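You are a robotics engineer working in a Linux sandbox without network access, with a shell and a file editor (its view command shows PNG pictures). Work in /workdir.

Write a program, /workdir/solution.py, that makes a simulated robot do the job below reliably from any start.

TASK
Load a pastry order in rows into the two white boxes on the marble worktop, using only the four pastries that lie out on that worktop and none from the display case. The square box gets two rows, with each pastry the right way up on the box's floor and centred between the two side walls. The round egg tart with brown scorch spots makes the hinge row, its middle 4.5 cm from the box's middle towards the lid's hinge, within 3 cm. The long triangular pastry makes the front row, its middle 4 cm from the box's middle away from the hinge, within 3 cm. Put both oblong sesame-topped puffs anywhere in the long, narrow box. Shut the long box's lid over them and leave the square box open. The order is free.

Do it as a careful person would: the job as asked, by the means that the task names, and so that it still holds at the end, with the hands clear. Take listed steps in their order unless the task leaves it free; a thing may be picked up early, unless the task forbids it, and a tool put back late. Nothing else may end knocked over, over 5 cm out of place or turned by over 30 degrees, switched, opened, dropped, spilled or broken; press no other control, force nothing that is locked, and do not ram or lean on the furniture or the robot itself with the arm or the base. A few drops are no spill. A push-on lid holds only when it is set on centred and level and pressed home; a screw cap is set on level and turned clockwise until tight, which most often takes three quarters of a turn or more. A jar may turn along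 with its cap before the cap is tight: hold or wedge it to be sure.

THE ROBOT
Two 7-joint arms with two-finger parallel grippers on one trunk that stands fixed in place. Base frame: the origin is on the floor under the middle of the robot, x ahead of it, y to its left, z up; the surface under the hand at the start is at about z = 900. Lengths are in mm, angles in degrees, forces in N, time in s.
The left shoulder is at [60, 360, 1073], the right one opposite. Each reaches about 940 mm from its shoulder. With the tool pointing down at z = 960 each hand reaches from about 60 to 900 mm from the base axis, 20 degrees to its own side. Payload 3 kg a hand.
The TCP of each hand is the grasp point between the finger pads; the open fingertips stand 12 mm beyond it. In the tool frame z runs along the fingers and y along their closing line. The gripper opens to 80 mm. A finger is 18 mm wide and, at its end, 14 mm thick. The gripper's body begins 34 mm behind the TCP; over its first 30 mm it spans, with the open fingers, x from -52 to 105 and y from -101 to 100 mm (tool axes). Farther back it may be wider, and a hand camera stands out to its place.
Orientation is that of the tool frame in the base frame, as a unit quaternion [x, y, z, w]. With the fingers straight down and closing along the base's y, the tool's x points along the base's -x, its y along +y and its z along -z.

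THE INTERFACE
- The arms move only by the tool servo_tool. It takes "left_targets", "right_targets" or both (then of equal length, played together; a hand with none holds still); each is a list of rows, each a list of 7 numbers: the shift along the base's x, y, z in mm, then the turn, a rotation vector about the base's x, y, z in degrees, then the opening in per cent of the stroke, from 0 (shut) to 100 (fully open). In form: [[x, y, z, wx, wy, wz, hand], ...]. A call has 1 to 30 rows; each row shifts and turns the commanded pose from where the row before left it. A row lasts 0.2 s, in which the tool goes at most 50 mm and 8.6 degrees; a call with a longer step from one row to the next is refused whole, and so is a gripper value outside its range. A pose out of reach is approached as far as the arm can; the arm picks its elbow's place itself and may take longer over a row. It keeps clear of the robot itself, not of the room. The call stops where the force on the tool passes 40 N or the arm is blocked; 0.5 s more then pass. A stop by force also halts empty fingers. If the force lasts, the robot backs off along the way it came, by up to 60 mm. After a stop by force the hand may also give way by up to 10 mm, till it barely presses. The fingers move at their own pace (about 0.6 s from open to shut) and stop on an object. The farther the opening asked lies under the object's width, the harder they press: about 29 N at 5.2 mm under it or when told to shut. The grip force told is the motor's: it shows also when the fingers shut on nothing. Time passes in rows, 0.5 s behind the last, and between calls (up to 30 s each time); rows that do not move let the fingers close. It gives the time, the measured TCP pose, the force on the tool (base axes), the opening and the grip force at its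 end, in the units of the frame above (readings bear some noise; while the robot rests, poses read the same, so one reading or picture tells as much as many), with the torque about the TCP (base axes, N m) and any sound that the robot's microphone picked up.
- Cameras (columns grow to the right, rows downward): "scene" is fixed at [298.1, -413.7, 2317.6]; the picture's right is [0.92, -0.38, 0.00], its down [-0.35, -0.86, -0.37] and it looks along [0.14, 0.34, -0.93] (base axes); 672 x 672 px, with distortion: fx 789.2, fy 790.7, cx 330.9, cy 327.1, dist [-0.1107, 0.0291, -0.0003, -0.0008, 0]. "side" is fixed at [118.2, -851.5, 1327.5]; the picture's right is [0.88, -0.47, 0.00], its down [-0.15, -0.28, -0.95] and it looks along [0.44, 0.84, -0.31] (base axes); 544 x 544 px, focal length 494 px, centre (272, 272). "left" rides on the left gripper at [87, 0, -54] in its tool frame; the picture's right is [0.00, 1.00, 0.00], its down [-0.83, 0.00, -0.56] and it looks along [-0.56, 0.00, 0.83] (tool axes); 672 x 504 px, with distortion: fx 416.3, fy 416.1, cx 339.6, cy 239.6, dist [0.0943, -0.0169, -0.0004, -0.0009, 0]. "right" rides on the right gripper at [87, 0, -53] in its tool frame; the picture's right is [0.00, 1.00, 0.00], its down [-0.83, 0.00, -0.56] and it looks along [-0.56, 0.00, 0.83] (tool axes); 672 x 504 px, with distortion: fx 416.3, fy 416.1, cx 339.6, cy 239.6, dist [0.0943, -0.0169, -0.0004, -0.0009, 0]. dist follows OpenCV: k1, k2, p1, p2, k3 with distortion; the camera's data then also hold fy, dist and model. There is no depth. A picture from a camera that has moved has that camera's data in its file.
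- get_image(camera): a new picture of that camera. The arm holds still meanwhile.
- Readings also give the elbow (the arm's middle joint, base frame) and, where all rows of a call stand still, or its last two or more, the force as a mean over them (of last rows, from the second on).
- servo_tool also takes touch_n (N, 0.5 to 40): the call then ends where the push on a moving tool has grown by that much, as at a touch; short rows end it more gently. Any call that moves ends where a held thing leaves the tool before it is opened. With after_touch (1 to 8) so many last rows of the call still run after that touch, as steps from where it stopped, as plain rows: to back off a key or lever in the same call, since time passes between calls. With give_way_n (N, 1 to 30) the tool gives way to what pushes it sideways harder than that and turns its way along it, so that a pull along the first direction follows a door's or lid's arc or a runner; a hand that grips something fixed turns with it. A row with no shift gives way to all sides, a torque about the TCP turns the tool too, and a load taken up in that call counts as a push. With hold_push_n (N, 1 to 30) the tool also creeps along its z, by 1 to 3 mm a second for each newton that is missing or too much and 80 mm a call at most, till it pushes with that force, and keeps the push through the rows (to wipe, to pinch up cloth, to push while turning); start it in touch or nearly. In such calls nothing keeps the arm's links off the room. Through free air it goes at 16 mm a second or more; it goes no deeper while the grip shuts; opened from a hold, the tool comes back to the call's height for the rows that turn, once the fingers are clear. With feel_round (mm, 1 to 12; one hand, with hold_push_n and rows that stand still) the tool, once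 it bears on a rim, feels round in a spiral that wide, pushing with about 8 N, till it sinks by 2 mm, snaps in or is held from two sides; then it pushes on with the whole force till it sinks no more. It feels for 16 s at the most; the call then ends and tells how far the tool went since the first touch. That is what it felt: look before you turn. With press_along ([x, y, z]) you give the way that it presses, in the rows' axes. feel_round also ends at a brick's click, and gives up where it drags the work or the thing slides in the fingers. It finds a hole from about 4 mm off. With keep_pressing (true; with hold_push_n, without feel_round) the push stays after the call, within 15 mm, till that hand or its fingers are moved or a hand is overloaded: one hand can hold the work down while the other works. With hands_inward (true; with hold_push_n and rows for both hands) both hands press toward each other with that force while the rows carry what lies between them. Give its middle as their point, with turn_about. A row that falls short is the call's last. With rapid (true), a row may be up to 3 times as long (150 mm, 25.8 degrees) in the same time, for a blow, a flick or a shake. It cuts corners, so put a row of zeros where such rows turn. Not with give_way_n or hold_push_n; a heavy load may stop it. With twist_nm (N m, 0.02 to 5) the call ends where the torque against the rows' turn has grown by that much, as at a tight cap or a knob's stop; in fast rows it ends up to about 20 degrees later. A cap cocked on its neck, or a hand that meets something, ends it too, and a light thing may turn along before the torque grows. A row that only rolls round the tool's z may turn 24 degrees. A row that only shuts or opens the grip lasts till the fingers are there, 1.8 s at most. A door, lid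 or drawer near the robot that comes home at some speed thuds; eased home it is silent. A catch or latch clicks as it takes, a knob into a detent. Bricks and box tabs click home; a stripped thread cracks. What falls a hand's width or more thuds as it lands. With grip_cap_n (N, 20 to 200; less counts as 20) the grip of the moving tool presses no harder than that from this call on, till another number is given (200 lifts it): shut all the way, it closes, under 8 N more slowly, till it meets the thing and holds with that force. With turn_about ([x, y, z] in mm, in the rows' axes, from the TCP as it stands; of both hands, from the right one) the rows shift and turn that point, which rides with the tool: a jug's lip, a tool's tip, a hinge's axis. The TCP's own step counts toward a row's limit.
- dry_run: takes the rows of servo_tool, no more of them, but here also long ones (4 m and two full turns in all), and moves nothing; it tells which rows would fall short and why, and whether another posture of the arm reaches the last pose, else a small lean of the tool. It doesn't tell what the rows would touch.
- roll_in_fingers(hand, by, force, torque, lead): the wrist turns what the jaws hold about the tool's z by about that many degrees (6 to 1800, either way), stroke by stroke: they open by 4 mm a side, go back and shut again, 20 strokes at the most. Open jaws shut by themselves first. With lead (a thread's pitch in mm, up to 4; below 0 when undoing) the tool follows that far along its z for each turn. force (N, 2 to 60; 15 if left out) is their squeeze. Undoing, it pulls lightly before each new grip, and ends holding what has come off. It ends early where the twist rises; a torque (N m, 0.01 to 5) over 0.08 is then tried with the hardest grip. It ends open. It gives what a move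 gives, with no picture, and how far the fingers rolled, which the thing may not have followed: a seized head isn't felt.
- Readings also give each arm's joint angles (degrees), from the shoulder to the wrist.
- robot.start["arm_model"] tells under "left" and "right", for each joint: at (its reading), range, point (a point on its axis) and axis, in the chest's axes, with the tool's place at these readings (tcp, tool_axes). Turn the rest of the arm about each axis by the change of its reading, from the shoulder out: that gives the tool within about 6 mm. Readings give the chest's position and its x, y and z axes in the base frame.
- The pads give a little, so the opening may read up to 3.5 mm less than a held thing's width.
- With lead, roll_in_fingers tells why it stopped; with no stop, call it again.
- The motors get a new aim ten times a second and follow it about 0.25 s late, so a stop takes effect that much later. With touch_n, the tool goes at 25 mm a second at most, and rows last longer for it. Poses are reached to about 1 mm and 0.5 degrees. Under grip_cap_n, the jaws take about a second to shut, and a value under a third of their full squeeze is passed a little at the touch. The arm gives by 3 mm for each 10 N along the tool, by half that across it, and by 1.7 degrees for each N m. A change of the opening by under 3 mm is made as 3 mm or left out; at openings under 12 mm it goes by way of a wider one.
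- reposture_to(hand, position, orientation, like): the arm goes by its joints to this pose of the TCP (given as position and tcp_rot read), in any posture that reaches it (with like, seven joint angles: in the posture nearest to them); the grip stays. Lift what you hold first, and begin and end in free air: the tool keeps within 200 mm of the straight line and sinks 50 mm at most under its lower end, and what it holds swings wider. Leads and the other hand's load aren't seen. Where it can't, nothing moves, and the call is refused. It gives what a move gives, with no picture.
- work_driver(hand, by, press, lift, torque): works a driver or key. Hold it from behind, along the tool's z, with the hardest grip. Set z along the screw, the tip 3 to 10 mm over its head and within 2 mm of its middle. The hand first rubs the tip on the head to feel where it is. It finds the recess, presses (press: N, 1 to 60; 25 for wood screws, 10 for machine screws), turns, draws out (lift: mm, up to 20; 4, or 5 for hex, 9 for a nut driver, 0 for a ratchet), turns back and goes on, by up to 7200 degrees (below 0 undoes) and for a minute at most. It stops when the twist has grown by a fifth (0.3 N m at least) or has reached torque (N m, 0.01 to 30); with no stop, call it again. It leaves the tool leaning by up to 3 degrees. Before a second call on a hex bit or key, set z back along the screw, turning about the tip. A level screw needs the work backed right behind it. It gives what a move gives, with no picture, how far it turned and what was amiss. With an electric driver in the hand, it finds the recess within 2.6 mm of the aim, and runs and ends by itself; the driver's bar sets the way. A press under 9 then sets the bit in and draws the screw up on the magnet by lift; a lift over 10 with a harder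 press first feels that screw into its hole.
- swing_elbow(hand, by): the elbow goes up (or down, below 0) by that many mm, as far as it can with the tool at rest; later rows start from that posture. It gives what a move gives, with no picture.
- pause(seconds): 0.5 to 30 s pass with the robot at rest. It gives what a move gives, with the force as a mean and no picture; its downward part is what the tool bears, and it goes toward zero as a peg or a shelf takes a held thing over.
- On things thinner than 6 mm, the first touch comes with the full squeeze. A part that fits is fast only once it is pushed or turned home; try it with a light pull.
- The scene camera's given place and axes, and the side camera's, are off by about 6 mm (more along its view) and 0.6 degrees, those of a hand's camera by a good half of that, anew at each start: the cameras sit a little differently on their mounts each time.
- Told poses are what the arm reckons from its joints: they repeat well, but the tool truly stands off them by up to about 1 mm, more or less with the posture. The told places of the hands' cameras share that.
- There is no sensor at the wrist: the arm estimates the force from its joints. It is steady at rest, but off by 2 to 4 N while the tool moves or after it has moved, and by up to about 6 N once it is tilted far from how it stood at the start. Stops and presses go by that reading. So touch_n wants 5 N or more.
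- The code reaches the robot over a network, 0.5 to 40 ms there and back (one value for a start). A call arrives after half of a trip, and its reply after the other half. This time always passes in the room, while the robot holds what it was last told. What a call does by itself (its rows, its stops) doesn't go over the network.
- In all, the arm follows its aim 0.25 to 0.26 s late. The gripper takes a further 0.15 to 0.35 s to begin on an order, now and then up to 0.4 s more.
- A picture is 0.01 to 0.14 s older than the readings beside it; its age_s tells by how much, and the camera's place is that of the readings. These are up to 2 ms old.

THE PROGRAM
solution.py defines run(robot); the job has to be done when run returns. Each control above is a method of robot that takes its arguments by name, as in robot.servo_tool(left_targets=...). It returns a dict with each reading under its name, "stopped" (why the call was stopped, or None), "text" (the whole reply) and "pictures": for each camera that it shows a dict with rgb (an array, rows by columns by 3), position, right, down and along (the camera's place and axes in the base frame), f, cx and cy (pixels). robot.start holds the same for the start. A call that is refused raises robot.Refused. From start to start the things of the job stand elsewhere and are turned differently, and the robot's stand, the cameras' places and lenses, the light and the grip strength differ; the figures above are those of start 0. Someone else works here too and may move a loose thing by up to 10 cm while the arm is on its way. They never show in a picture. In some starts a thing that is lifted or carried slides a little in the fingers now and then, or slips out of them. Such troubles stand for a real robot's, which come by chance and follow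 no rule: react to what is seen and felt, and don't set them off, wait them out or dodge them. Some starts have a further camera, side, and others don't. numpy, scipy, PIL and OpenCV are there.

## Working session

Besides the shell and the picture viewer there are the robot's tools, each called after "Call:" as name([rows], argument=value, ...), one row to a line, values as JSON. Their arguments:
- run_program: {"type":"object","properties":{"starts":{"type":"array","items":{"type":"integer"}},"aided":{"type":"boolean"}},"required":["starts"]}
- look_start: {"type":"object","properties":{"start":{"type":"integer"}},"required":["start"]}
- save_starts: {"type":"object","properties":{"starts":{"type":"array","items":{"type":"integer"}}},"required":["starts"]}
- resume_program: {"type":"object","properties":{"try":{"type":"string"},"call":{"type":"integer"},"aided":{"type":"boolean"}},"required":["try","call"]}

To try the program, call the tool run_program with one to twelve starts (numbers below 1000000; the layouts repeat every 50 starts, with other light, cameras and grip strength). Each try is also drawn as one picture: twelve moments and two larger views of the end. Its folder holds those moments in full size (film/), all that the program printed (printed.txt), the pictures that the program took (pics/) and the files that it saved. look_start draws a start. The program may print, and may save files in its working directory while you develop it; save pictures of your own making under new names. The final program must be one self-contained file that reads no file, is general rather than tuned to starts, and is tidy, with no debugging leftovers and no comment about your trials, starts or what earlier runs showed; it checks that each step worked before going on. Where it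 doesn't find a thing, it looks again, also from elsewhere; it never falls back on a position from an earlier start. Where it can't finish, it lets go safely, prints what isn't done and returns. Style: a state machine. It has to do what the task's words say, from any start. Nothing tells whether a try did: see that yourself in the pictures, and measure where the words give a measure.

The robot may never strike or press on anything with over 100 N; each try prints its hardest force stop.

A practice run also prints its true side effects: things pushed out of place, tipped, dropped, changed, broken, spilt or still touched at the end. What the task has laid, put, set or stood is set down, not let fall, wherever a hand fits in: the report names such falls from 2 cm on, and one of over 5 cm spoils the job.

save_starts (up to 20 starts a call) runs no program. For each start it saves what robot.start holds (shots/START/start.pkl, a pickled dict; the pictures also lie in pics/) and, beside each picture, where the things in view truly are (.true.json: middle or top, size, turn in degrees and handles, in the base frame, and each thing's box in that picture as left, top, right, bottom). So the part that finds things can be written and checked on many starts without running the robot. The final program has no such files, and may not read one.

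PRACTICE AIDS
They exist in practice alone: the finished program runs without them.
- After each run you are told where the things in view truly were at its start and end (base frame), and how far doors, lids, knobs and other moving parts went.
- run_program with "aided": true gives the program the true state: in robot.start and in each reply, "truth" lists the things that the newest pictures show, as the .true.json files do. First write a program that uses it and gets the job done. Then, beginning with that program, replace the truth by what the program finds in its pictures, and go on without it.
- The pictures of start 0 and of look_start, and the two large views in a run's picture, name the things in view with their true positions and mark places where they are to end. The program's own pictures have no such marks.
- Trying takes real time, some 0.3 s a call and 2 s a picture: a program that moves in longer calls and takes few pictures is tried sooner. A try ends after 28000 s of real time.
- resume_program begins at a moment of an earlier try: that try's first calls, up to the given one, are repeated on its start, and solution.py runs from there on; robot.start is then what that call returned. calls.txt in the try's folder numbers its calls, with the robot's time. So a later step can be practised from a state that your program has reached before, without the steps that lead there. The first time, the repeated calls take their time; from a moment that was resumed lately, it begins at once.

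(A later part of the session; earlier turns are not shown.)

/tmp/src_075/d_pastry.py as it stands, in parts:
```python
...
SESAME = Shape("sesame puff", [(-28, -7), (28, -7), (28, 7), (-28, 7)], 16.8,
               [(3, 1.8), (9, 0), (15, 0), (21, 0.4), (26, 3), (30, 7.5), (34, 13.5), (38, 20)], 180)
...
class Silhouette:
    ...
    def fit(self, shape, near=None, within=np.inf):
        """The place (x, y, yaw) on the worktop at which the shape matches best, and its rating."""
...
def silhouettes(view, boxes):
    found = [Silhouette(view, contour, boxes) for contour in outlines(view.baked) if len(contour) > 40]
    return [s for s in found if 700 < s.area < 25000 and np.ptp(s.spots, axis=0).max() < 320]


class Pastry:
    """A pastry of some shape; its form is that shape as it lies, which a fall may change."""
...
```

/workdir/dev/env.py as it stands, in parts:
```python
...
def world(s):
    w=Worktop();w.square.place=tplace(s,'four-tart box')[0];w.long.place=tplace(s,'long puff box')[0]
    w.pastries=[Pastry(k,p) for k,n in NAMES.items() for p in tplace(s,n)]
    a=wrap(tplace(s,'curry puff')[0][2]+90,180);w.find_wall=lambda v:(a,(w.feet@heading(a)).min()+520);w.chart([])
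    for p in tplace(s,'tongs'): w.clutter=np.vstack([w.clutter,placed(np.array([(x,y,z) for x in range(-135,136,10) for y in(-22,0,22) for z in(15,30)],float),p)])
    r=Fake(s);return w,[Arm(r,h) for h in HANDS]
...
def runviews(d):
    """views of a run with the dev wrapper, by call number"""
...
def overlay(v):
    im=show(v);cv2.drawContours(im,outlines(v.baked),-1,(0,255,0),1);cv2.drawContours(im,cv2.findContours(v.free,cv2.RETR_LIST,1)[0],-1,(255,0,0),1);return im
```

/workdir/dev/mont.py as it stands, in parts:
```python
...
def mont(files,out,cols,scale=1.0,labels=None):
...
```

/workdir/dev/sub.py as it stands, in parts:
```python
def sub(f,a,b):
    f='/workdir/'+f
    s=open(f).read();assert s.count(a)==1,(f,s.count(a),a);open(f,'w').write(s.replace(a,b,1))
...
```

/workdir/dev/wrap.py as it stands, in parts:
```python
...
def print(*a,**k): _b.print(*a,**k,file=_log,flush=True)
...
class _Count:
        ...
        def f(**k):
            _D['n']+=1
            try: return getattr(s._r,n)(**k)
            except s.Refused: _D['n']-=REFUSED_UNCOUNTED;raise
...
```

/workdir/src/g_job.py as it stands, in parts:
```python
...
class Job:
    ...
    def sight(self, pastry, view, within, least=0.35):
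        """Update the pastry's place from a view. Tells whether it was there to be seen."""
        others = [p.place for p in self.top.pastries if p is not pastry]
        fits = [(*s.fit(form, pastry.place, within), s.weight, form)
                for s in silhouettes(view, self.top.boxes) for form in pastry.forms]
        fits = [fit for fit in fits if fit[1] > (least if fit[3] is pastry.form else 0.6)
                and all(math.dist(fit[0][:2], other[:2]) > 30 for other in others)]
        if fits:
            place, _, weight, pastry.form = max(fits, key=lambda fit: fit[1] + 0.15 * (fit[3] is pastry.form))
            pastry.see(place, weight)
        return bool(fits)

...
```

Call:
run_program(starts=[5,8,24,36,42,44,0,1,3,14], aided=true)

```text
start 5: the program ran to its end; ended at 933 s after 671 calls; force stops 0; side effects: none; picture: runs/076_start5/film.png
truly, at the start (base frame, mm): portuguese egg tart middle [740.0, 377.0, 915.0], turned -92.0 degrees; four-tart box top [598.0, 235.0, 901.0], turned 76.0 degrees; curry puff middle [593.0, 563.0, 918.0], turned -97.0 degrees; sesame pork puff middle [523.0, -211.0, 919.0], turned 124.0 degrees; long puff box top [629.0, 14.0, 901.0], turned -176.0 degrees; sesame pork puff middle [634.0, -249.0, 919.0], turned -47.0 degrees; long puff box lid middle [633.0, -43.0, 1008.0], turned to 98.0 degrees (shut 0.0, open 115.0); four-tart box lid middle [471.0, 266.0, 1038.0], turned to 115.0 degrees (shut 0.0, open 115.0); four-tart box middle [598.0, 235.0, 925.0], turned 76.0 degrees; long puff box middle [629.0, 14.0, 926.0], turned -176.0 degrees; tongs middle [541.0, -348.0, 915.0], turned -7.0 degrees
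truly, at the end (base frame, mm): portuguese egg tart middle [552.0, 246.0, 919.0], turned 170.0 degrees; four-tart box top [598.0, 235.0, 901.0], turned 76.0 degrees; curry puff middle [635.0, 224.0, 922.0], turned -104.0 degrees; sesame pork puff middle [592.0, 8.0, 923.0], turned 94.0 degrees; long puff box top [629.0, 13.0, 901.0], turned -175.0 degrees; sesame pork puff middle [667.0, 17.0, 923.0], turned -88.0 degrees; long puff box lid middle [628.0, 18.0, 952.0], turned to -0.0 degrees (shut 0.0, open 115.0)
truly, parts that move: long puff box lid turns from 0 (shut) to 115 (open) degrees: 98 at the start, -0 to 98.6 on the way, -0 at the end; four-tart box lid turns from 0 (shut) to 115 (open) degrees: 115 at the start, 115 to 115 on the way, 115 at the end

start 8: the program ran to its end; ended at 660 s after 504 calls; force stops 0; side effects: none; picture: runs/076_start8/film.png
truly, at the start (base frame, mm): portuguese egg tart middle [616.0, 612.0, 915.0], turned -100.0 degrees; four-tart box top [610.0, 386.0, 901.0], turned 83.0 degrees; curry puff middle [428.0, 460.0, 918.0], turned -84.0 degrees; sesame pork puff middle [508.0, -100.0, 919.0], turned -44.0 degrees; long puff box top [661.0, 152.0, 901.0], turned 22.0 degrees; sesame pork puff middle [658.0, -60.0, 919.0], turned 29.0 degrees; long puff box lid middle [640.0, 205.0, 1008.0], turned to 98.0 degrees (shut 0.0, open 115.0); four-tart box lid middle [480.0, 402.0, 1038.0], turned to 115.0 degrees (shut 0.0, open 115.0); four-tart box middle [610.0, 386.0, 925.0], turned 83.0 degrees; tongs middle [659.0, -210.0, 915.0], turned 6.0 degrees; long puff box middle [661.0, 152.0, 926.0], turned 22.0 degrees
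truly, at the end (base frame, mm): portuguese egg tart middle [565.0, 391.0, 919.0], turned 156.0 degrees; four-tart box top [610.0, 386.0, 901.0], turned 83.0 degrees; curry puff middle [646.0, 386.0, 922.0], turned 87.0 degrees; sesame pork puff middle [627.0, 137.0, 923.0], turned 113.0 degrees; sesame pork puff middle [697.0, 166.0, 923.0], turned -70.0 degrees; long puff box lid middle [664.0, 146.0, 952.0], turned to -0.0 degrees (shut 0.0, open 115.0); four-tart box lid middle [480.0, 402.0, 1038.0], turned to 115.0 degrees (shut 0.0, open 115.0)
truly, parts that move: long puff box lid turns from 0 (shut) to 115 (open) degrees: 98 at the start, -0 to 98 on the way, -0 at the end; four-tart box lid turns from 0 (shut) to 115 (open) degrees: 115 at the start, 115 to 115 on the way, 115 at the end

start 24: the program ran to its end; ended at 666 s after 522 calls; force stops 0; side effects: none; picture: runs/076_start24/film.png
truly, at the start (base frame, mm): portuguese egg tart middle [756.0, 519.0, 915.0], turned 128.0 degrees; four-tart box top [639.0, 261.0, 901.0], turned -94.0 degrees; curry puff middle [533.0, 491.0, 918.0], turned -94.0 degrees; sesame pork puff middle [532.0, -9.0, 919.0], turned -6.0 degrees; long puff box top [693.0, -24.0, 901.0], turned 8.0 degrees; sesame pork puff middle [444.0, -202.0, 919.0], turned -13.0 degrees; long puff box lid middle [684.0, 33.0, 1008.0], turned to 98.0 degrees (shut 0.0, open 115.0); four-tart box middle [639.0, 261.0, 925.0], turned -94.0 degrees; four-tart box lid middle [770.0, 251.0, 1038.0], turned to 115.0 degrees (shut 0.0, open 115.0); long puff box middle [693.0, -24.0, 926.0], turned 8.0 degrees; tongs middle [589.0, -363.0, 915.0], turned -4.0 degrees
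truly, at the end (base frame, mm): portuguese egg tart middle [684.0, 256.0, 919.0], turned 57.0 degrees; four-tart box top [639.0, 261.0, 901.0], turned -94.0 degrees; curry puff middle [602.0, 257.0, 922.0], turned -90.0 degrees; sesame pork puff middle [656.0, -31.0, 923.0], turned 99.0 degrees; sesame pork puff middle [738.0, -21.0, 923.0], turned 90.0 degrees; long puff box lid middle [694.0, -30.0, 952.0], turned to -0.0 degrees (shut 0.0, open 115.0)
truly, parts that move: long puff box lid turns from 0 (shut) to 115 (open) degrees: 98 at the start, -0 to 98.3 on the way, -0 at the end; four-tart box lid turns from 0 (shut) to 115 (open) degrees: 115 at the start, 115 to 115 on the way, 115 at the end

start 36: the program ran to its end; ended at 702 s after 548 calls; force stops 0; side effects: none; picture: runs/076_start36/film.png
truly, at the start (base frame, mm): portuguese egg tart middle [549.0, 481.0, 915.0], turned -65.0 degrees; four-tart box top [637.0, 119.0, 901.0], turned 90.0 degrees; curry puff middle [410.0, 171.0, 918.0], turned -87.0 degrees; sesame pork puff middle [470.0, -137.0, 919.0], turned 46.0 degrees; long puff box top [670.0, -126.0, 901.0], turned 151.0 degrees; sesame pork puff middle [637.0, -351.0, 919.0], turned 155.0 degrees; long puff box lid middle [642.0, -177.0, 1008.0], turned to 98.0 degrees (shut 0.0, open 115.0); four-tart box lid middle [506.0, 120.0, 1038.0], turned to 115.0 degrees (shut 0.0, open 115.0); four-tart box middle [637.0, 119.0, 925.0], turned 90.0 degrees; tongs middle [598.0, -532.0, 915.0], turned 3.0 degrees; long puff box middle [670.0, -126.0, 926.0], turned 151.0 degrees
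truly, at the end (base frame, mm): portuguese egg tart middle [593.0, 119.0, 919.0], turned 146.0 degrees; four-tart box top [637.0, 119.0, 901.0], turned 90.0 degrees; curry puff middle [676.0, 117.0, 922.0], turned -90.0 degrees; sesame pork puff middle [638.0, -107.0, 923.0], turned -119.0 degrees; sesame pork puff middle [701.0, -145.0, 923.0], turned 59.0 degrees; long puff box lid middle [673.0, -121.0, 952.0], turned to -0.0 degrees (shut 0.0, open 115.0)
truly, parts that move: long puff box lid turns from 0 (shut) to 115 (open) degrees: 98 at the start, -0 to 98 on the way, -0 at the end; four-tart box lid turns from 0 (shut) to 115 (open) degrees: 115 at the start, 115 to 115 on the way, 115 at the end

start 42: the program ran to its end; ended at 732 s after 573 calls; force stops 0; side effects: none; picture: runs/076_start42/film.png
truly, at the start (base frame, mm): portuguese egg tart middle [670.0, 410.0, 915.0], turned -11.0 degrees; four-tart box top [583.0, 192.0, 901.0], turned 99.0 degrees; curry puff middle [469.0, 627.0, 918.0], turned -83.0 degrees; sesame pork puff middle [489.0, -5.0, 919.0], turned -129.0 degrees; long puff box top [674.0, -58.0, 901.0], turned 2.0 degrees; sesame pork puff middle [595.0, -305.0, 919.0], turned -8.0 degrees; long puff box lid middle [672.0, 0.0, 1008.0], turned to 98.0 degrees (shut 0.0, open 115.0); four-tart box lid middle [454.0, 171.0, 1038.0], turned to 115.0 degrees (shut 0.0, open 115.0); long puff box middle [674.0, -58.0, 926.0], turned 2.0 degrees; four-tart box middle [583.0, 192.0, 925.0], turned 99.0 degrees; tongs middle [661.0, -420.0, 915.0], turned 7.0 degrees
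truly, at the end (base frame, mm): portuguese egg tart middle [538.0, 185.0, 919.0], turned -137.0 degrees; four-tart box top [583.0, 192.0, 901.0], turned 99.0 degrees; curry puff middle [621.0, 195.0, 922.0], turned -81.0 degrees; sesame pork puff middle [711.0, -55.0, 923.0], turned -88.0 degrees; sesame pork puff middle [637.0, -60.0, 923.0], turned 90.0 degrees; long puff box lid middle [674.0, -63.0, 952.0], turned to -0.0 degrees (shut 0.0, open 115.0)
truly, parts that move: long puff box lid turns from 0 (shut) to 115 (open) degrees: 98 at the start, -0 to 98 on the way, -0 at the end; four-tart box lid turns from 0 (shut) to 115 (open) degrees: 115 at the start, 115 to 115 on the way, 115 at the end

start 44: the program ran to its end; ended at 761 s after 574 calls; force stops 0; side effects: none; picture: runs/076_start44/film.png
truly, at the start (base frame, mm): portuguese egg tart middle [689.0, 552.0, 915.0], turned -127.0 degrees; four-tart box top [645.0, 285.0, 901.0], turned -7.0 degrees; curry puff middle [460.0, 570.0, 918.0], turned -92.0 degrees; sesame pork puff middle [709.0, 88.0, 919.0], turned 26.0 degrees; long puff box top [648.0, -42.0, 901.0], turned 15.0 degrees; sesame pork puff middle [488.0, -111.0, 919.0], turned 99.0 degrees; long puff box lid middle [633.0, 13.0, 1008.0], turned to 98.0 degrees (shut 0.0, open 115.0); four-tart box lid middle [660.0, 415.0, 1038.0], turned to 115.0 degrees (shut 0.0, open 115.0); long puff box middle [648.0, -42.0, 926.0], turned 15.0 degrees; four-tart box middle [645.0, 285.0, 925.0], turned -7.0 degrees; tongs middle [586.0, -238.0, 915.0], turned -2.0 degrees
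truly, at the end (base frame, mm): portuguese egg tart middle [649.0, 326.0, 919.0], turned 84.0 degrees; four-tart box top [645.0, 285.0, 901.0], turned -7.0 degrees; curry puff middle [647.0, 247.0, 922.0], turned -3.0 degrees; sesame pork puff middle [612.0, -54.0, 923.0], turned 106.0 degrees; sesame pork puff middle [687.0, -34.0, 923.0], turned 101.0 degrees; long puff box lid middle [649.0, -48.0, 952.0], turned to -0.0 degrees (shut 0.0, open 115.0)
truly, parts that move: long puff box lid turns from 0 (shut) to 115 (open) degrees: 98 at the start, -0 to 98 on the way, -0 at the end; four-tart box lid turns from 0 (shut) to 115 (open) degrees: 115 at the start, 115 to 115 on the way, 115 at the end

start 0: the program ran to its end; ended at 467 s after 348 calls; force stops 0; side effects: none; picture: runs/076_start0/film.png
truly, at the start (base frame, mm): portuguese egg tart middle [656.0, 321.0, 915.0], turned -117.0 degrees; four-tart box top [636.0, 88.0, 901.0], turned -86.0 degrees; curry puff middle [471.0, 408.0, 918.0], turned -86.0 degrees; sesame pork puff middle [664.0, -48.0, 919.0], turned -162.0 degrees; long puff box top [705.0, -308.0, 901.0], turned -86.0 degrees; sesame pork puff middle [474.0, -285.0, 919.0], turned -87.0 degrees; long puff box lid middle [762.0, -304.0, 1008.0], turned to 98.0 degrees (shut 0.0, open 115.0); four-tart box lid middle [767.0, 97.0, 1038.0], turned to 115.0 degrees (shut 0.0, open 115.0); four-tart box middle [636.0, 88.0, 925.0], turned -86.0 degrees; long puff box middle [705.0, -308.0, 926.0], turned -86.0 degrees
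truly, at the end (base frame, mm): portuguese egg tart middle [656.0, 321.0, 915.0], turned -117.0 degrees; four-tart box top [636.0, 88.0, 901.0], turned -86.0 degrees; curry puff middle [471.0, 408.0, 918.0], turned -86.0 degrees; sesame pork puff middle [703.0, -238.0, 923.0], turned -175.0 degrees; sesame pork puff middle [706.0, -311.0, 923.0], turned 180.0 degrees; long puff box lid middle [698.0, -273.0, 952.0], turned to -0.0 degrees (shut 0.0, open 115.0)
truly, parts that move: long puff box lid turns from 0 (shut) to 115 (open) degrees: 98 at the start, -0 to 98 on the way, -0 at the end; four-tart box lid turns from 0 (shut) to 115 (open) degrees: 115 at the start, 115 to 115 on the way, 115 at the end

start 1: the program ran to its end; ended at 509 s after 382 calls; force stops 0; side effects: none; picture: runs/076_start1/film.png
truly, at the start (base frame, mm): portuguese egg tart middle [656.0, 402.0, 915.0], turned -17.0 degrees; four-tart box top [580.0, 166.0, 901.0], turned 53.0 degrees; curry puff middle [542.0, 428.0, 918.0], turned -89.0 degrees; sesame pork puff middle [436.0, -43.0, 919.0], turned 50.0 degrees; sesame pork puff middle [423.0, -236.0, 919.0], turned -42.0 degrees; long puff box lid middle [584.0, -176.0, 1008.0], turned to 98.0 degrees (shut 0.0, open 115.0); four-tart box lid middle [476.0, 245.0, 1038.0], turned to 115.0 degrees (shut 0.0, open 115.0); four-tart box middle [580.0, 166.0, 925.0], turned 53.0 degrees; long puff box middle [640.0, -162.0, 926.0], turned 104.0 degrees; tongs middle [579.0, -360.0, 915.0], turned 1.0 degrees
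truly, at the end (base frame, mm): portuguese egg tart middle [656.0, 402.0, 915.0], turned -17.0 degrees; four-tart box top [563.0, 136.0, 901.0], turned 51.0 degrees; curry puff middle [542.0, 428.0, 918.0], turned -89.0 degrees; sesame pork puff middle [665.0, -121.0, 923.0], turned -167.0 degrees; long puff box top [672.0, -154.0, 901.0], turned 104.0 degrees; sesame pork puff middle [678.0, -187.0, 923.0], turned 12.0 degrees; long puff box lid middle [677.0, -153.0, 952.0], turned to -0.0 degrees (shut 0.0, open 115.0)
truly, parts that move: long puff box lid turns from 0 (shut) to 115 (open) degrees: 98 at the start, -0 to 98.2 on the way, -0 at the end; four-tart box lid turns from 0 (shut) to 115 (open) degrees: 115 at the start, 115 to 115 on the way, 115 at the end

start 3: the program ran to its end; ended at 477 s after 352 calls; force stops 0; side effects: none; picture: runs/076_start3/film.png
truly, at the start (base frame, mm): portuguese egg tart middle [711.0, 570.0, 915.0], turned -173.0 degrees; four-tart box top [691.0, 407.0, 901.0], turned -90.0 degrees; curry puff middle [538.0, 551.0, 918.0], turned -89.0 degrees; sesame pork puff middle [469.0, 2.0, 919.0], turned 56.0 degrees; sesame pork puff middle [610.0, -232.0, 919.0], turned -5.0 degrees; long puff box lid middle [660.0, -61.0, 1008.0], turned to 98.0 degrees (shut 0.0, open 115.0); long puff box middle [715.0, -79.0, 926.0], turned 72.0 degrees; tongs middle [694.0, -376.0, 915.0], turned 1.0 degrees; four-tart box middle [691.0, 407.0, 925.0], turned -90.0 degrees
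truly, at the end (base frame, mm): portuguese egg tart middle [711.0, 570.0, 915.0], turned -173.0 degrees; four-tart box top [659.0, 407.0, 901.0], turned -90.0 degrees; curry puff middle [538.0, 551.0, 918.0], turned -89.0 degrees; sesame pork puff middle [728.0, -45.0, 923.0], turned 163.0 degrees; sesame pork puff middle [705.0, -115.0, 923.0], turned 160.0 degrees; long puff box lid middle [720.0, -81.0, 952.0], turned to -0.0 degrees (shut 0.0, open 115.0)
truly, parts that move: long puff box lid turns from 0 (shut) to 115 (open) degrees: 98 at the start, -0 to 98 on the way, -0 at the end; four-tart box lid turns from 0 (shut) to 115 (open) degrees: 115 at the start, 115 to 115 on the way, 115 at the end

start 14: the program ran to its end; ended at 534 s after 399 calls; force stops 0; side effects: none; picture: runs/076_start14/film.png
truly, at the start (base frame, mm): portuguese egg tart middle [763.0, 402.0, 915.0], turned 177.0 degrees; four-tart box top [699.0, 138.0, 901.0], turned -6.0 degrees; curry puff middle [546.0, 481.0, 918.0], turned -93.0 degrees; sesame pork puff middle [491.0, -207.0, 919.0], turned 180.0 degrees; sesame pork puff middle [548.0, -334.0, 919.0], turned -72.0 degrees; long puff box lid middle [685.0, -158.0, 1008.0], turned to 98.0 degrees (shut 0.0, open 115.0); four-tart box lid middle [712.0, 268.0, 1038.0], turned to 115.0 degrees (shut 0.0, open 115.0); four-tart box middle [699.0, 138.0, 925.0], turned -6.0 degrees; long puff box middle [724.0, -200.0, 926.0], turned 43.0 degrees; tongs middle [617.0, -454.0, 915.0], turned -3.0 degrees
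truly, at the end (base frame, mm): portuguese egg tart middle [763.0, 402.0, 915.0], turned 177.0 degrees; four-tart box top [734.0, 131.0, 901.0], turned -4.0 degrees; curry puff middle [546.0, 481.0, 918.0], turned -93.0 degrees; sesame pork puff middle [779.0, -145.0, 923.0], turned -47.0 degrees; sesame pork puff middle [721.0, -200.0, 923.0], turned -48.0 degrees; long puff box lid middle [751.0, -181.0, 952.0], turned to -0.0 degrees (shut 0.0, open 115.0)
truly, parts that move: long puff box lid turns from 0 (shut) to 115 (open) degrees: 98 at the start, -0 to 98 on the way, -0 at the end; four-tart box lid turns from 0 (shut) to 115 (open) degrees: 115 at the start, 115 to 115 on the way, 115 at the end
```

```bash
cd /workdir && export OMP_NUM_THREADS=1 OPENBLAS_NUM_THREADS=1
(nohup python dev/plans.py $(seq 0 24) > /tmp/real_a.txt 2>&1; nohup python dev/synth.py 100 190 > /tmp/synth_a.txt 2>&1) > /dev/null 2>&1 &
(nohup python dev/plans.py $(seq 25 49) > /tmp/real_b.txt 2>&1; nohup python dev/synth.py 200 290 > /tmp/synth_b.txt 2>&1) > /dev/null 2>&1 &
for s in 5 8 24 36 42 44 0 1 3 14; do echo "== $s"; grep -h "^DRAW\|^[A-Z_]*: \|^PUT_BACK\|Traceback" runs/076_start$s/out.txt | cut -c1-150; done; dev/lg 076_start24 90 260 | grep -v "sight\|track\|pinch" | cut -c1-120 | grep -A12 "^SET_DOWN"
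```

```text
== 5
PUT_BACK call 304 t=490
== 8
== 24
== 36
== 42
== 44
== 0
DRAW square box (1, 0) None
DRAW long box (-1, 0) (np.float64(3.7531055701166434), array([ 703.6, -255. ,  952.8,    3.8,  -15. ,    0. ]))
== 1
DRAW square box (-1, 0) (np.float64(1.7839538204797767), array([552.8, 127.8, 950. , 143.4,   0. ,   0. ]))
DRAW long box (0, -1) (np.float64(1.7939065622762311), array([ 668.5, -155.9,  952. ,  193.8,    0. ,    0. ]))
== 3
DRAW long box (1, 0) None
DRAW square box (0, -1) (np.float64(1.3651187856076277), array([622.1, 406. , 950. ,  -0.1,   0. ,   0. ]))
== 14
DRAW long box (1, 0) (np.float64(8.936130634279117), array([ 760.3, -163.3,  952.8,  133.6,  -15. ,    0. ]))
DRAW square box (1, 0) (np.float64(2.254957233922134), array([745.6, 132.7, 950. ,  84.4,   0. ,   0. ]))
SET_DOWN call 167 t=256
 in_place #168 True 0.56 [ 0.1 1.5 -0.3] err [0.9 1.5 0.4] z 901 tilt 0
 >169 l [657, -28, 1015, 99, -13, 0] off 0.7 0.2 el 6 F [-0.5 -0.4 -2.3] gap 42.5 sq 1.6
 >170 l [657, -28, 960, 99, -13, 0] off 1.0 0.1 el 3 F [ 0. -0.7 0.3] gap 42.5 sq 1.5
 >172 l [657, -27, 960, 99, -13, 0] off 0.7 0.2 el 2 F [0.2 0.9 0.7] gap 42.5 sq 1.9
 >173 l [657, -27, 930, 99, -13, 0] off 0.7 0.2 el 1 F [-0.1 0.1 -0.2] gap 42.5 sq 2.0
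RELEASE call 173 t=262
 >176 l [657, -27, 960, 99, -13, 0] off 1.0 0.4 el 0 F [ 0.5 0.3 -0.2] gap 52.5 sq 0.0
 >177 l [657, -27, 1015, 99, -13, 0] off 1.0 0.4 el 9 F [-0.2 0.1 0.3] gap 52.5 sq 0.1
LOCATE call 177 t=267
 ~185 l [658, -13, 1092, 90, 25, 0] n 7 top 1092 off 0.4 0.2 8s gap 52.5 sq 0.0
 in_place #188 True 0.48 [-0.2 0.1 -0.1] err [0.7 1.6 0.4] z 901 tilt 0
CHOOSE call 188 t=278
--
SET_DOWN call 244 t=340
 in_place #245 True 0.46 [ 0.1 -0.1 0.2] err [0.8 1.5 0.5] z 901 tilt 0
 >246 l [735, -16, 1012, 94, -13, 10] off 0.6 0.4 el 23 F [-1. 0.4 0. ] gap 41.8 sq 1.9
 >247 l [735, -16, 961, 94, -13, 10] off 0.9 0.4 el 25 F [ 0.6 1.1 -0.5] gap 42.2 sq 1.6
 >249 l [734, -16, 961, 95, -13, 10] off 0.5 0.5 el 23 F [ 0.4 -0.4 -0.9] gap 41.8 sq 2.0
 >250 l [734, -16, 931, 95, -13, 10] off 0.5 0.5 el 21 F [-0.1 0.7 0.3] gap 42.2 sq 2.5
RELEASE call 250 t=347
 >253 l [734, -16, 961, 95, -13, 10] off 0.4 0.3 el 25 F [-0.4 0. -0.1] gap 52.2 sq 0.1
 >254 l [734, -16, 1016, 95, -13, 10] off 0.5 0.3 el 19 F [-0.7 1. -0.4] gap 52.2 sq 0.0
LOCATE call 254 t=352
```

```bash
cd /workdir && dev/lg 076_start5 270 330 | cut -c1-140; dev/lg 076_start5 0 280 x | grep move | cut -c1-140
```

```text
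CARRY call 274 t=459
 >275 r [634, -250, 936, 133, -9, 0] off 1.1 0.3 el 2 F [ 0.6 0.7 -1.5] gap 42.5 sq 2.4
 track #276 True 0.96 z 935 tilt 0 err [ 0.7 -1.9 2.4] z 935 tilt 0
 >277 r [638, -255, 990, 133, -9, 0] off 1.6 0.3 el 2 F [ 1.3 0.8 -0.2] gap 42.5 sq 2.0
 track #278 True 0.90 z 988 tilt 0 err [ 0.1 -1.4 2.4] z 989 tilt 0
 ~280 r [555, -172, 997, 97, -9, 0] n 1 top 997 off 0.5 0.1 3s gap 42.5 sq 2.0
 track #281 True 0.91 z 996 tilt 1 err [-0.4 -1.6 1.4] z 996 tilt 0
 ~284 r [473, -90, 1005, 60, -9, 0] n 2 top 1005 off 0.4 0.2 4s gap 42.5 sq 2.1
 track #285 True 0.79 z 1004 tilt 1 err [-1.7 -0.1 1.9] z 1004 tilt 0
 ~287 r [473, -35, 1100, 60, -9, 0] n 1 top 1100 off 0.5 0.2 2s gap 42.5 sq 1.9
 track #288 True 0.74 z 1099 tilt 1 err [-1.4 -0.2 1.5] z 1099 tilt 0
 ~291 r [473, 20, 1005, -13, -9, 0] n 2 top 1053 off 0.4 0.1 5s gap 42.5 sq 1.8
 track #292 True 0.85 z 1003 tilt 0 err [-1. 0.5 1.7] z 1004 tilt 0
 ~295 r [583, 75, 1005, -49, -9, 0] n 2 top 1005 off 0.5 0.2 4s gap 42.5 sq 2.4
 track #296 True 0.80 z 1003 tilt 0 err [-1. 1.6 1.3] z 1004 tilt 0
 ~301 r [667, 15, 1015, -86, -9, 0] n 4 top 1015 off 0.7 0.1 5s gap 42.5 sq 1.8
SET_DOWN call 301 t=488
 track #302 True 0.87 z 1013 tilt 0 err [1. 1.6 2.4] z 1014 tilt 0
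 in_place #302 True 0.46 [-0.8 0.6 -0.1] err [-0. -0.1 -0.8] z 901 tilt 0
 >303 r [666, 16, 1015, -86, -9, 0] off 0.6 0.2 el 0 F [-0.7 1.9 -0.4] gap 42.5 sq 2.3
 STOP stopped in row 4 (right hand): the force on the tool changed by as much as was asked; the
 >304 r [666, 16, 960, -86, -9, 0] off 37.1 0.2 el 1 F [ 1.4 2.4 -1.1] gap 42.5 sq 2.2
PUT_BACK call 304 t=490
 ~306 r [667, 15, 1015, -86, -9, 0] n 1 top 1015 off 0.6 0.0 2s gap 42.5 sq 2.3
 ~311 r [583, 75, 1005, -49, -9, 0] n 4 top 1013 off 0.6 0.2 5s gap 42.5 sq 2.0
 ~314 r [473, 20, 1005, -13, -9, 0] n 2 top 1005 off 0.3 0.2 4s gap 42.5 sq 1.7
 ~317 r [473, -35, 1100, 61, -9, 0] n 2 top 1100 off 0.7 0.2 5s gap 42.5 sq 2.3
 ~319 r [473, -90, 1005, 61, -9, 0] n 1 top 1005 off 0.2 0.2 2s gap 42.5 sq 2.1
 ~322 r [555, -172, 997, 97, -9, 0] n 2 top 1001 off 0.6 0.3 4s gap 42.5 sq 2.1
 ~324 r [638, -255, 990, 133, -9, 0] n 1 top 990 off 0.5 0.1 3s gap 42.5 sq 1.8
 >325 r [634, -250, 936, 133, -9, 0] off 0.4 0.2 el 1 F [-0.7 0.7 -0.6] gap 42.5 sq 2.2
 >326 r [634, -250, 923, 133, -9, 0] off 0.6 0.1 el 2 F [0.2 1.5 0.3] gap 42.5 sq 1.8
RELEASE call 326 t=518
 >329 r [634, -250, 953, 133, -9, 0] off 0.6 0.2 el 2 F [0.9 1.1 0.5] gap 52.5 sq 0.1
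 >330 r [638, -255, 993, 133, -9, 0] off 0.6 0.2 el 1 F [ 0. -0.2 0.3] gap 52.5 sq 0.1
LOCATE call 330 t=523
 move sesame puff boxed right (-13, 0) cost 0.2 8.6 [ 521.7 -209.6 -59.6] -> [592.6 11.4 273.7] cpu 7
 move sesame puff boxed right (-13, 0) cost 0.2 8.6 [ 634. -248.6 132.1] -> [592.6 11.4 273.7] cpu 7
 move sesame puff DRAG right (8, 0) cost 5.4 6.3 [ 568. -189.1 120.4] -> [ 635.8 -206.7 120.4] cpu 41
 move sesame puff boxed right (-18, 0) cost 1.2 8.6 [ 632.2 -246.6 131.2] -> [592.6 11.4 273.7] cpu 8
 move sesame puff boxed right (-13, 0) cost 0.6 10.6 [ 538.3 -157.6 -60.8] -> [592.6 11.4 273.7] cpu 9
 move sesame puff boxed right (-13, 0) cost 1.3 12.6 [ 587.4 -208.5 126.9] -> [666.7 15.1 274.4] cpu 3
 move sesame puff boxed right (-9, 0) cost 2.2 14.0 [ 635. -252.2 132.3] -> [666.7 15.1 274.4] cpu 40
```

```bash
sleep 570; cat /tmp/real_?.txt | wc -l
```

```text
31
```

```bash
cd /workdir && dev/lg 076_start5 85 200 x | cut -c1-140 | head -60
```

```text
 box #87 square box 0.57 [597.6 234.8 75.9] lid 115 changed [0. 0.5 0.3] err [-0.4 -0.2 -0.1] z 901 tilt 0 [115.0]
 box #102 long box 0.51 [629.5 13.8 183.7] lid 98 changed [ 0. 0.6 -0.1] err [ 0.5 -0.2 -0.3] z 901 tilt 0 [98.0]
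 found [('ses', [522.0, -210.0, -60.0]), ('egg', [741.0, 377.0, -4.0]), ('ses', [634.0, -249.0, 132.0]), ('tri', [592.0, 564.0, 263.0])] [ar
CHOOSE call 102 t=164
CHOOSE call 102 t=164
 move sesame puff boxed right (-13, 0) cost 0.2 8.6 [ 521.7 -209.6 -59.6] -> [592.6 11.4 273.7] cpu 7
APPROACH call 102 t=164
 sight #119 ses True 1.01 [ 538.3 -157.6 -60.8] err [-0.7 3.4 0.2] z 919 tilt 0
CHOOSE call 120 t=205
 move sesame puff boxed right (-13, 0) cost 0.2 8.6 [ 634. -248.6 132.1] -> [592.6 11.4 273.7] cpu 7
APPROACH call 120 t=205
 sight #123 ses True 0.94 [ 633.5 -249.3 133.7] err [-0.5 -0.3 0.7] z 919 tilt 0
 sight #125 ses True 1.34 [ 568. -189.1 120.4] err [ 29. -28.1 1.4] z 919 tilt 0 ONEDGE
CHOOSE call 126 t=218
 move sesame puff DRAG right (8, 0) cost 5.4 6.3 [ 568. -189.1 120.4] -> [ 635.8 -206.7 120.4] cpu 41
APPROACH call 126 t=218
 sight #133 ses True 0.48 [ 632.2 -246.6 131.2] err [-1.8 2.4 -1.8] z 919 tilt 0 ONEDGE
CHOOSE call 134 t=259
 move sesame puff boxed right (-18, 0) cost 1.2 8.6 [ 632.2 -246.6 131.2] -> [592.6 11.4 273.7] cpu 8
APPROACH call 134 t=259
 sight #141 ses True 0.94 [ 633. -248.8 133.8] err [-1. 0.2 0.8] z 919 tilt 0
 sight #143 ses True 1.78 [ 587.4 -208.5 126.9] err [-46.6 40.5 -6.1] z 919 tilt 0 ONEDGE
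CHOOSE call 144 t=280
 move sesame puff boxed right (-13, 0) cost 0.6 10.6 [ 538.3 -157.6 -60.8] -> [592.6 11.4 273.7] cpu 9
APPROACH call 144 t=280
 sight #153 ses True 0.99 [ 538.4 -158.9 -61.6] err [-0.6 2.1 -0.6] z 919 tilt 0
 sight #155 ses True 0.92 [ 538.5 -159.3 -61.2] err [-0.5 1.7 -0.2] z 919 tilt 0
GRIP call 156 t=304
 pinch 1.78 gap 42.5
CARRY call 179 t=325
 track #181 True 0.96 z 935 tilt 0 err [-0.4 2.6 -0.2] z 935 tilt 0
 track #183 True 0.91 z 988 tilt 0 err [-0.3 2.7 0.2] z 988 tilt 0
 track #186 True 0.91 z 1018 tilt 0 err [-0.8 2.2 0. ] z 1019 tilt 0
 track #189 True 0.87 z 1100 tilt 0 err [-0.6 2.2 0. ] z 1100 tilt 0
 track #192 True 0.90 z 1099 tilt 0 err [-0.9 2.4 0.4] z 1099 tilt 0
 track #195 True 0.92 z 1011 tilt 0 err [0.1 2.1 0.3] z 1011 tilt 0
 track #198 True 0.92 z 1004 tilt 0 err [-0.1 2.5 0.3] z 1005 tilt 0
```

```bash
cd /workdir && sed -n '1,/^class Pastry/p' src/d_pastry.py; export OMP_NUM_THREADS=1 OPENBLAS_NUM_THREADS=1; cat > /tmp/t6.py <<'EOF'
exec(open('dev/env.py').read())
V=runviews('076_start5');w,_=world(5)
ims=[]
for n in (125,143):
    v=V[n]();ims.append(overlay(v))
    for s in silhouettes(v,w.boxes):
        print(n,len(s.rays),[(f[0].round(),round(f[1],2)) for f in (s.fit(form,np.array([633.5,-249.3,133.7]),20) for form in Pastry(SESAME,0).forms) if f[0] is not None])
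mont(ims,'/tmp/m.png',2)
EOF
python /tmp/t6.py; grep -c "ONEDGE\|UPTURNED" runs/0[567]*/out.txt | grep -v ":0"
```

```text
# ---------------------------------------------------------------- pastries

class Shape:
    """A kind of pastry: a rounded polygon from above, drawn in by some mm at each height."""

    SPAN, SCALE = 130, 3

    def __init__(self, name, corners, rounding, profile, symmetry):
        self.name, self.corners, self.rounding, self.symmetry = name, corners, rounding, symmetry
        self.levels, self.insets = np.array(profile, float).T
        core = np.zeros((2 * self.SPAN * self.SCALE,) * 2, np.uint8)
        cv2.fillPoly(core, [np.round(np.add(corners, self.SPAN) * self.SCALE).astype(np.int32)], 1)
        inside, outside = (cv2.distanceTransform(m, cv2.DIST_L2, cv2.DIST_MASK_PRECISE) for m in (core, 1 - core))
        self.nearness = self.SPAN + rounding + (np.maximum(inside - 1, 0) - outside) / self.SCALE
        rim = outlines((self.nearness > self.SPAN).astype(np.uint8))[0]
        self.outline = rim[::3 * self.SCALE, 0] / self.SCALE - self.SPAN
        self.girth = norm(self.outline - np.roll(self.outline, 1, axis=0)).sum()
        self.size = np.array([*np.ptp(self.outline, axis=0), self.levels[-1]])
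        self.skin = np.vstack([np.c_[ring, np.full(len(ring), z)] for z, inset in profile for ring in
                               [outlines((self.nearness > self.SPAN + inset).astype(np.uint8))[0][::7 * self.SCALE, 0]
                                / self.SCALE - self.SPAN]])

    @cached_property
    def upturned(self):
        """The shape of the same pastry when it lies on its top."""
        profile = np.c_[self.size[2] + 1 - self.levels, self.insets][::-1]
        return Shape(self.name, np.multiply(self.corners, [-1, 1]), self.rounding, profile, self.symmetry)

    def beyond(self, points):
        """How far points (x, y) in the pastry's frame lie outside its outline."""
        return self.SPAN - sample(self.nearness, (points + self.SPAN) * self.SCALE)

    def distance(self, points):
        """Roughly how far points (x, y, z) in the pastry's frame lie outside it."""
        z, half = points[..., 2], self.size[2] / 2
        return np.maximum(self.beyond(points[..., :2]) + np.interp(z, self.levels, self.insets), abs(z - half) - half)

    def misses(self, eye, rays, origins, axes):
        """By how much each ray passes the pastry, for each of its poses; below 0 it goes through."""
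        eyes, rays = (eye - origins)[:, None] @ axes, rays @ axes
        reach = (self.levels - eyes[..., 2:]) / np.minimum(rays[..., 2:], -1e-3)
        points = eyes[..., None, :2] + rays[..., None, :2] * reach[..., None]
        return (self.beyond(points) + self.insets).min(-1)


SESAME = Shape("sesame puff", [(-28, -7), (28, -7), (28, 7), (-28, 7)], 16.8,
               [(3, 1.8), (9, 0), (15, 0), (21, 0.4), (26, 3), (30, 7.5), (34, 13.5), (38, 20)], 180)
TART = Shape("egg tart", [(0, 0)], 36.2, [(3, 13), (18, 4.5), (22, 0.5), (26, 0), (29, 2), (31, 4)], 15)
TRIANGLE = Shape("triangular pastry", [(-72, -31), (0, -33.5), (73, -31.5), (12, 19), (-2, 31.5), (-7, 32), (-19, 21)], 5.2,
                 [(3, 0.5), (8, 0), (13, 0), (18, 3), (23, 6), (28, 11), (32, 17), (36, 26)], 360)
SESAME_ON_EDGE = Shape("sesame puff", [(-30, -3.5), (30, -3.5), (30, 3.5), (-30, 3.5)], 14.8,
                       [(3, 6), (9, 3), (16, 0.5), (24, 0), (32, 0.5), (39, 3), (44, 6), (47, 11)], 180)


class Silhouette:
    """The outline of a golden patch in a view, as rays, less the parts where something covers it."""

    def __init__(self, view, contour, boxes, level=TABLE + 18):
        pixels = contour[::max(1, len(contour) // 90), 0].astype(float)
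        spots = view.ground(pixels, level)
        runs = (np.roll(spots, 2, axis=0) - np.roll(spots, -2, axis=0)) / 4
        clear = np.ones(len(pixels), bool)
        for step in ((4, 0), (-4, 0), (0, 4), (0, -4)):
            clear &= sample(view.free, pixels + step) > 0
            for box in boxes:
                clear &= ~box.hides(view.ground(pixels + step, level), view.eye)
        self.eye, self.spots, self.lengths = view.eye, spots, norm(runs[clear])
        self.rays = spots[clear] - view.eye
        # The far side is only the horizon of the pastry's top, so it tells less about its place.
        outward = spots[clear] - spots.mean(0)
        slant = np.maximum((outward * self.rays).sum(1) / (norm(outward) * (view.eye[2] - level) + 1), 0)
        self.blur = 1.3 + 1.5 * norm(spots.mean(0) - view.eye) / view.focal[0] + 1.5 * np.minimum(slant, 3)
        normals = np.cross(runs[clear], UP)[:, :2]
        self.weight = normals.T / ((self.lengths + 0.01) * self.blur ** 4) @ normals + 1e-3 * np.eye(2)
        self.floor = floor_at(spots.mean(0), boxes)
        self.area = cv2.contourArea(spots[:, :2].astype(np.float32))

    def rate(self, shape, origins, axes, slack=1.0):
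        """For each pose, the share of the shape's outline that this one follows."""
        miss, blur = shape.misses(self.eye, self.rays, origins, axes), self.blur * slack
        worth = 1.5 * np.exp(-(miss / blur) ** 2 / 2) - np.where(miss > 3 * blur, 0.15 * (miss < 30), 0.5)
        return worth @ self.lengths / shape.girth

    def fit(self, shape, near=None, within=np.inf):
        """The place (x, y, yaw) on the worktop at which the shape matches best, and its rating."""
        def rate(places, slack):
            return self.rate(shape, places * [1, 1, 0] + self.floor * UP, spin(UP, places[:, 2]), slack)

        spots = level_grid(self.spots.min(0), self.spots.max(0), 9, 0).reshape(-1, 3) * [1, 1, 0]
        if near is not None:
            spots = spots[norm((spots - near)[:, :2]) < within]
        if len(spots) == 0 or len(self.rays) < 10:
            return None, 0.0
        seeds = spots + np.arange(0, shape.symmetry, 15)[:, None, None] * UP
        starts = [best_of(lambda p: rate(p, 3), np.vstack(seeds[i:i + 4])) for i in range(0, len(seeds), 4)]
        place, _ = max((climb(lambda p: rate(p, 2), start, [3, 3, 5], 2) for start in [*starts, near] if start is not None),
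                       key=lambda fit: fit[1])
        return climb(lambda p: rate(p, 1), place, [1, 1, 1.5], 4)


def silhouettes(view, boxes):
    found = [Silhouette(view, contour, boxes) for contour in outlines(view.baked) if len(contour) > 40]
    return [s for s in found if 700 < s.area < 25000 and np.ptp(s.spots, axis=0).max() < 320]


class Pastry:
125 87 [(array([ 632., -249.,  134.]), 0.98), (array([ 635., -257.,  136.]), 0.35), (array([ 568., -189.,  120.]), 1.34)]
143 93 []
143 120 []
143 0 []
143 99 [(array([ 632., -248.,  133.]), 0.99), (array([ 635., -258.,  135.]), 0.43), (array([ 587., -208.,  -53.]), 1.78)]
runs/050_start52/out.txt:1
runs/050_start60/out.txt:1
runs/051_start85/out.txt:1
runs/056_start2/out.txt:32
runs/057_start2/out.txt:38
runs/058_start2/out.txt:3
runs/059_start102/out.txt:1
runs/061_start121/out.txt:1
runs/061_start127/out.txt:1
runs/065_start12/out.txt:2
runs/068_start160/out.txt:1
runs/068_start161/out.txt:5
runs/068_start166/out.txt:4
runs/076_start5/out.txt:3
```

View /tmp/m.png

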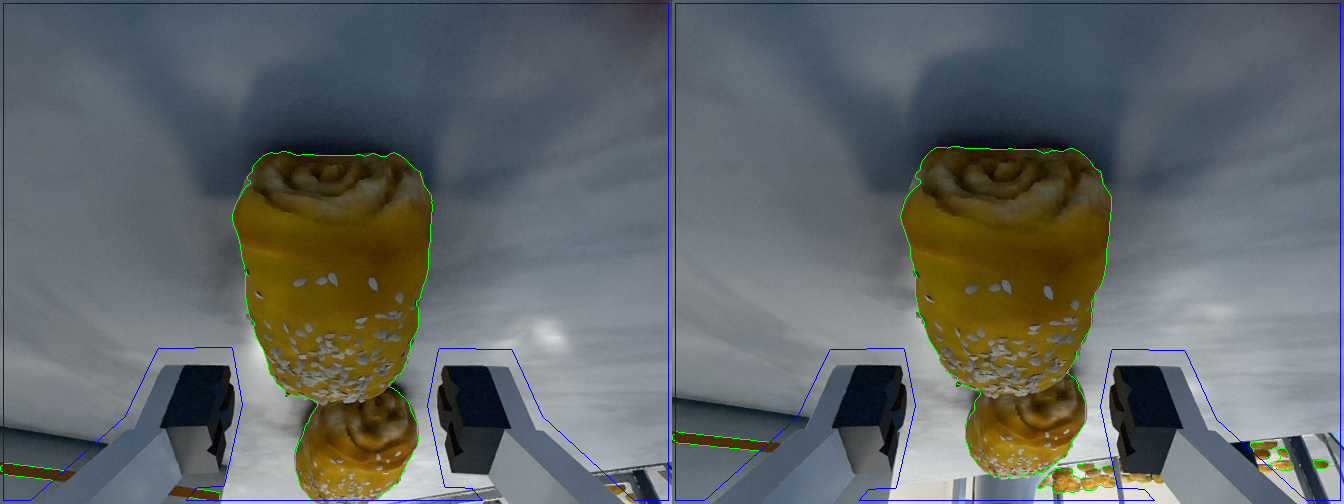

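```bash
cd /workdir && grep "ONEDGE\|UPTURNED" runs/050_start{52,60}/out.txt runs/051_start85/out.txt runs/059_start102/out.txt runs/061_start127/out.txt runs/068_start160/out.txt | sed 's/  */ /g'; python - <<'EOF'
import glob,re
import numpy as np
R=[]
for f in sorted(glob.glob('runs/0[5-7]*/out.txt')):
    for l in open(f):
        m=re.match(r'\s+sight #(\d+) (\w+) (\w+) (\S+) \[.*?\] err \[(.*?)\]',l)
        if m:
            e=np.array(m[5].split(),float);R.append(np.hypot(*e[:2]))
            if m[3]=='True' and np.hypot(*e[:2])>9: print(f[5:-8],re.sub(r'\s+',' ',l))
print(len(R),np.percentile(R,[50,90,99]))
EOF
```

```text
runs/050_start52/out.txt: sight #485 ses True 0.84 [689.4 83.5 209.7] err [3.4 1.5 0.7] z 923 tilt 0 UPTURNED
runs/050_start60/out.txt: sight #231 ses True 0.85 [556.5 147.2 204.6] err [-0.5 2.2 0.6] z 923 tilt 0 UPTURNED
runs/051_start85/out.txt: sight #239 ses True 0.92 [694.3 -92. 219.1] err [2.3 1. 0.1] z 923 tilt 0 UPTURNED
runs/059_start102/out.txt: sight #423 ses True 0.87 [689.4 83.7 210.6] err [3.4 2.7 0.6] z 923 tilt 0 UPTURNED
runs/061_start127/out.txt: sight #118 ses True 1.25 [ 464.2 -115.3 57.9] err [-7.8 -8.3 0.9] z 919 tilt 0 ONEDGE
runs/068_start160/out.txt: sight #248 ses True 0.79 [558.1 144.4 206.2] err [1.1 1.4 1.2] z 923 tilt 0 UPTURNED
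056_start2  sight #343 ses True 1.16 [523. 82.3 49.6] err [ 7. 9.3 -3.4] z 918 tilt 170 UPTURNED 
056_start2  sight #420 ses True 0.72 [496.2 53.3 51.2] err [-15.8 -14.7 -1.8] z 923 tilt 91 
056_start2  sight #422 ses True 0.51 [497.8 54.4 52.3] err [-14.2 -13.6 -0.7] z 923 tilt 91 
056_start2  sight #424 ses True 0.74 [487.6 44.5 57.8] err [-24.4 -23.5 4.8] z 923 tilt 91 
056_start2  sight #428 ses True 0.57 [499.6 48.7 51.4] err [-12.4 -19.3 -1.6] z 923 tilt 91 
056_start2  sight #430 ses True 0.58 [496.3 51. 47.8] err [-15.7 -17. -5.2] z 923 tilt 91 
056_start2  sight #469 ses True 0.71 [505.8 77.2 52.5] err [-7.2 9.2 -0.5] z 923 tilt 91 
056_start2  sight #479 ses True 0.49 [527.8 86.2 50.9] err [14.8 18.2 -2.1] z 923 tilt 91 
056_start2  sight #481 ses True 0.44 [526.7 86.6 52.9] err [13.7 18.6 -0.1] z 923 tilt 91 
056_start2  sight #483 ses True 0.78 [536. 98.4 57.1] err [23. 30.4 4.1] z 923 tilt 91 
056_start2  sight #487 ses True 0.74 [524. 90.7 56.8] err [11. 22.7 3.8] z 923 tilt 91 
056_start2  sight #489 ses True 0.74 [524.8 90.5 55.8] err [11.8 22.5 2.8] z 923 tilt 91 
056_start2  sight #491 ses True 1.04 [549. 120.5 61.8] err [36. 52.5 8.8] z 923 tilt 91 
056_start2  sight #495 ses True 0.41 [520.7 84.7 57.8] err [ 7.7 16.7 4.8] z 923 tilt 91 
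056_start2  sight #506 ses True 0.54 [499.1 50.9 52.6] err [-13.9 -17.1 -0.4] z 923 tilt 91 
056_start2  sight #511 ses True 0.78 [497.7 51.5 50.4] err [-15.3 -16.5 -2.6] z 923 tilt 91 
056_start2  sight #552 ses True 0.72 [506.3 79.2 54.6] err [-7.7 9.2 0.6] z 923 tilt 91 
056_start2  sight #560 ses True 0.59 [500.9 50.8 53.2] err [-13.1 -19.2 -0.8] z 923 tilt 91 
061_start127  sight #118 ses True 1.25 [ 464.2 -115.3 57.9] err [-7.8 -8.3 0.9] z 919 tilt 0 ONEDGE 
076_start5  sight #125 ses True 1.34 [ 568. -189.1 120.4] err [ 29. -28.1 1.4] z 919 tilt 0 ONEDGE 
076_start5  sight #143 ses True 1.78 [ 587.4 -208.5 126.9] err [-46.6 40.5 -6.1] z 919 tilt 0 ONEDGE 
2247 [ 1.08166538  2.40831892 20.69820771]
```

```bash
cd /workdir && export OMP_NUM_THREADS=1 OPENBLAS_NUM_THREADS=1; python - <<'EOF'
import sys;sys.path.insert(0,'dev')
from sub import sub,cut
f='src/g_job.py'
sub(f,'''                and all(math.dist(fit[0][:2], other[:2]) > 30 for other in others)]''','''                and math.dist(fit[0][:2], pastry.place[:2]) < within + 10
                and all(math.dist(fit[0][:2], other[:2]) > 30 for other in others)]''')
sub(f,"key=lambda fit: fit[1] + 0.15 * (fit[3] is pastry.form))","key=lambda fit: min(fit[1], 1) + 0.15 * (fit[3] is pastry.form))")
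EOF
sleep 500; cat /tmp/real_?.txt | sed 's/\[carry[^]]*\]//g; s/ | */|/g' | awk '{printf "%s ;; ",$0}'
```

```text
0 ses DRAG100 r0 c15(28,30)  41 ;; 1 || tri LIFT70 l-25 c13|51 ;; 2 |SWIVEL|ROOM squa(0, -1)|91 ;; 3   21 ;; 4 ses LIFT70 r0 c11|tri DRAG280 r-33 c22(20,26)  49 ;; 5 |26 ;; 6   20 ;; 7   22 ;; 8 tri DRAG100 l-13 c15(22,30)|30 ;; 9 ses r-13/5 c15(8,5)|| tri DRAG100 l0 c13  40 ;; 10 |tri DRAG100 l-25 c17(9,16)||   48 ;; 11   20 ;; 12   25 ;; 13   27 ;; 14   23 ;; 15 |ses l-25 c14(8,5)|| SWIVEL|ROOM squa(0, -1)|egg LIFT130 l42 c14|128 ;; 16 |ses LIFT45 l8 c12|60 ;; 17   22 ;; 18 |24 ;; 19 ses DRAG100 l0 c14||   39 ;; 20   29 ;; 21 ses r-13 c14(3,6)|27 ;; 22 |22 ;; 23   24 ;; 24   21 ;; 25 |ses DRAG45 l0 c13|52 ;; 26   25 ;; 27 ses r-13/-5 c14(8,4)  21 ;; 28   22 ;; 29 |tri DRAG70 l0 c11  36 ;; 30   22 ;; 31   26 ;; 32 || egg DRAG170 l-33 c16(10,22)  52 ;; 33   23 ;; 34 tri l0/5 c17(11,2)  45 ;; 35 |ses r-18/5 c15(19,6)|| tri l0/5 c17(11,2)  42 ;; 36 |ses LIFT70 r0 c15(26,18)|| tri DRAG45 l0 c13  61 ;; 37 tri PUSH21 l-13 c16(4,4)  23 ;; 38 |ses DRAG45 l0 c15(30,30)  45 ;; 39 ses r-13/-5 c16(18,2)  26 ;; 40 |25 ;; 41 tri DRAG45 l-13 c13|| egg LIFT100 l42 c14|57 ;; 42   22 ;; 43 |28 ;; 44 ses DRAG170 l-13 c21(11,26)||   39 ;; 45 ses LIFT25 r0 c12|shut c7  31 ;; 46   28 ;; 47 |25 ;; 48   28 ;; 49 shut c7  21 ;; 
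```

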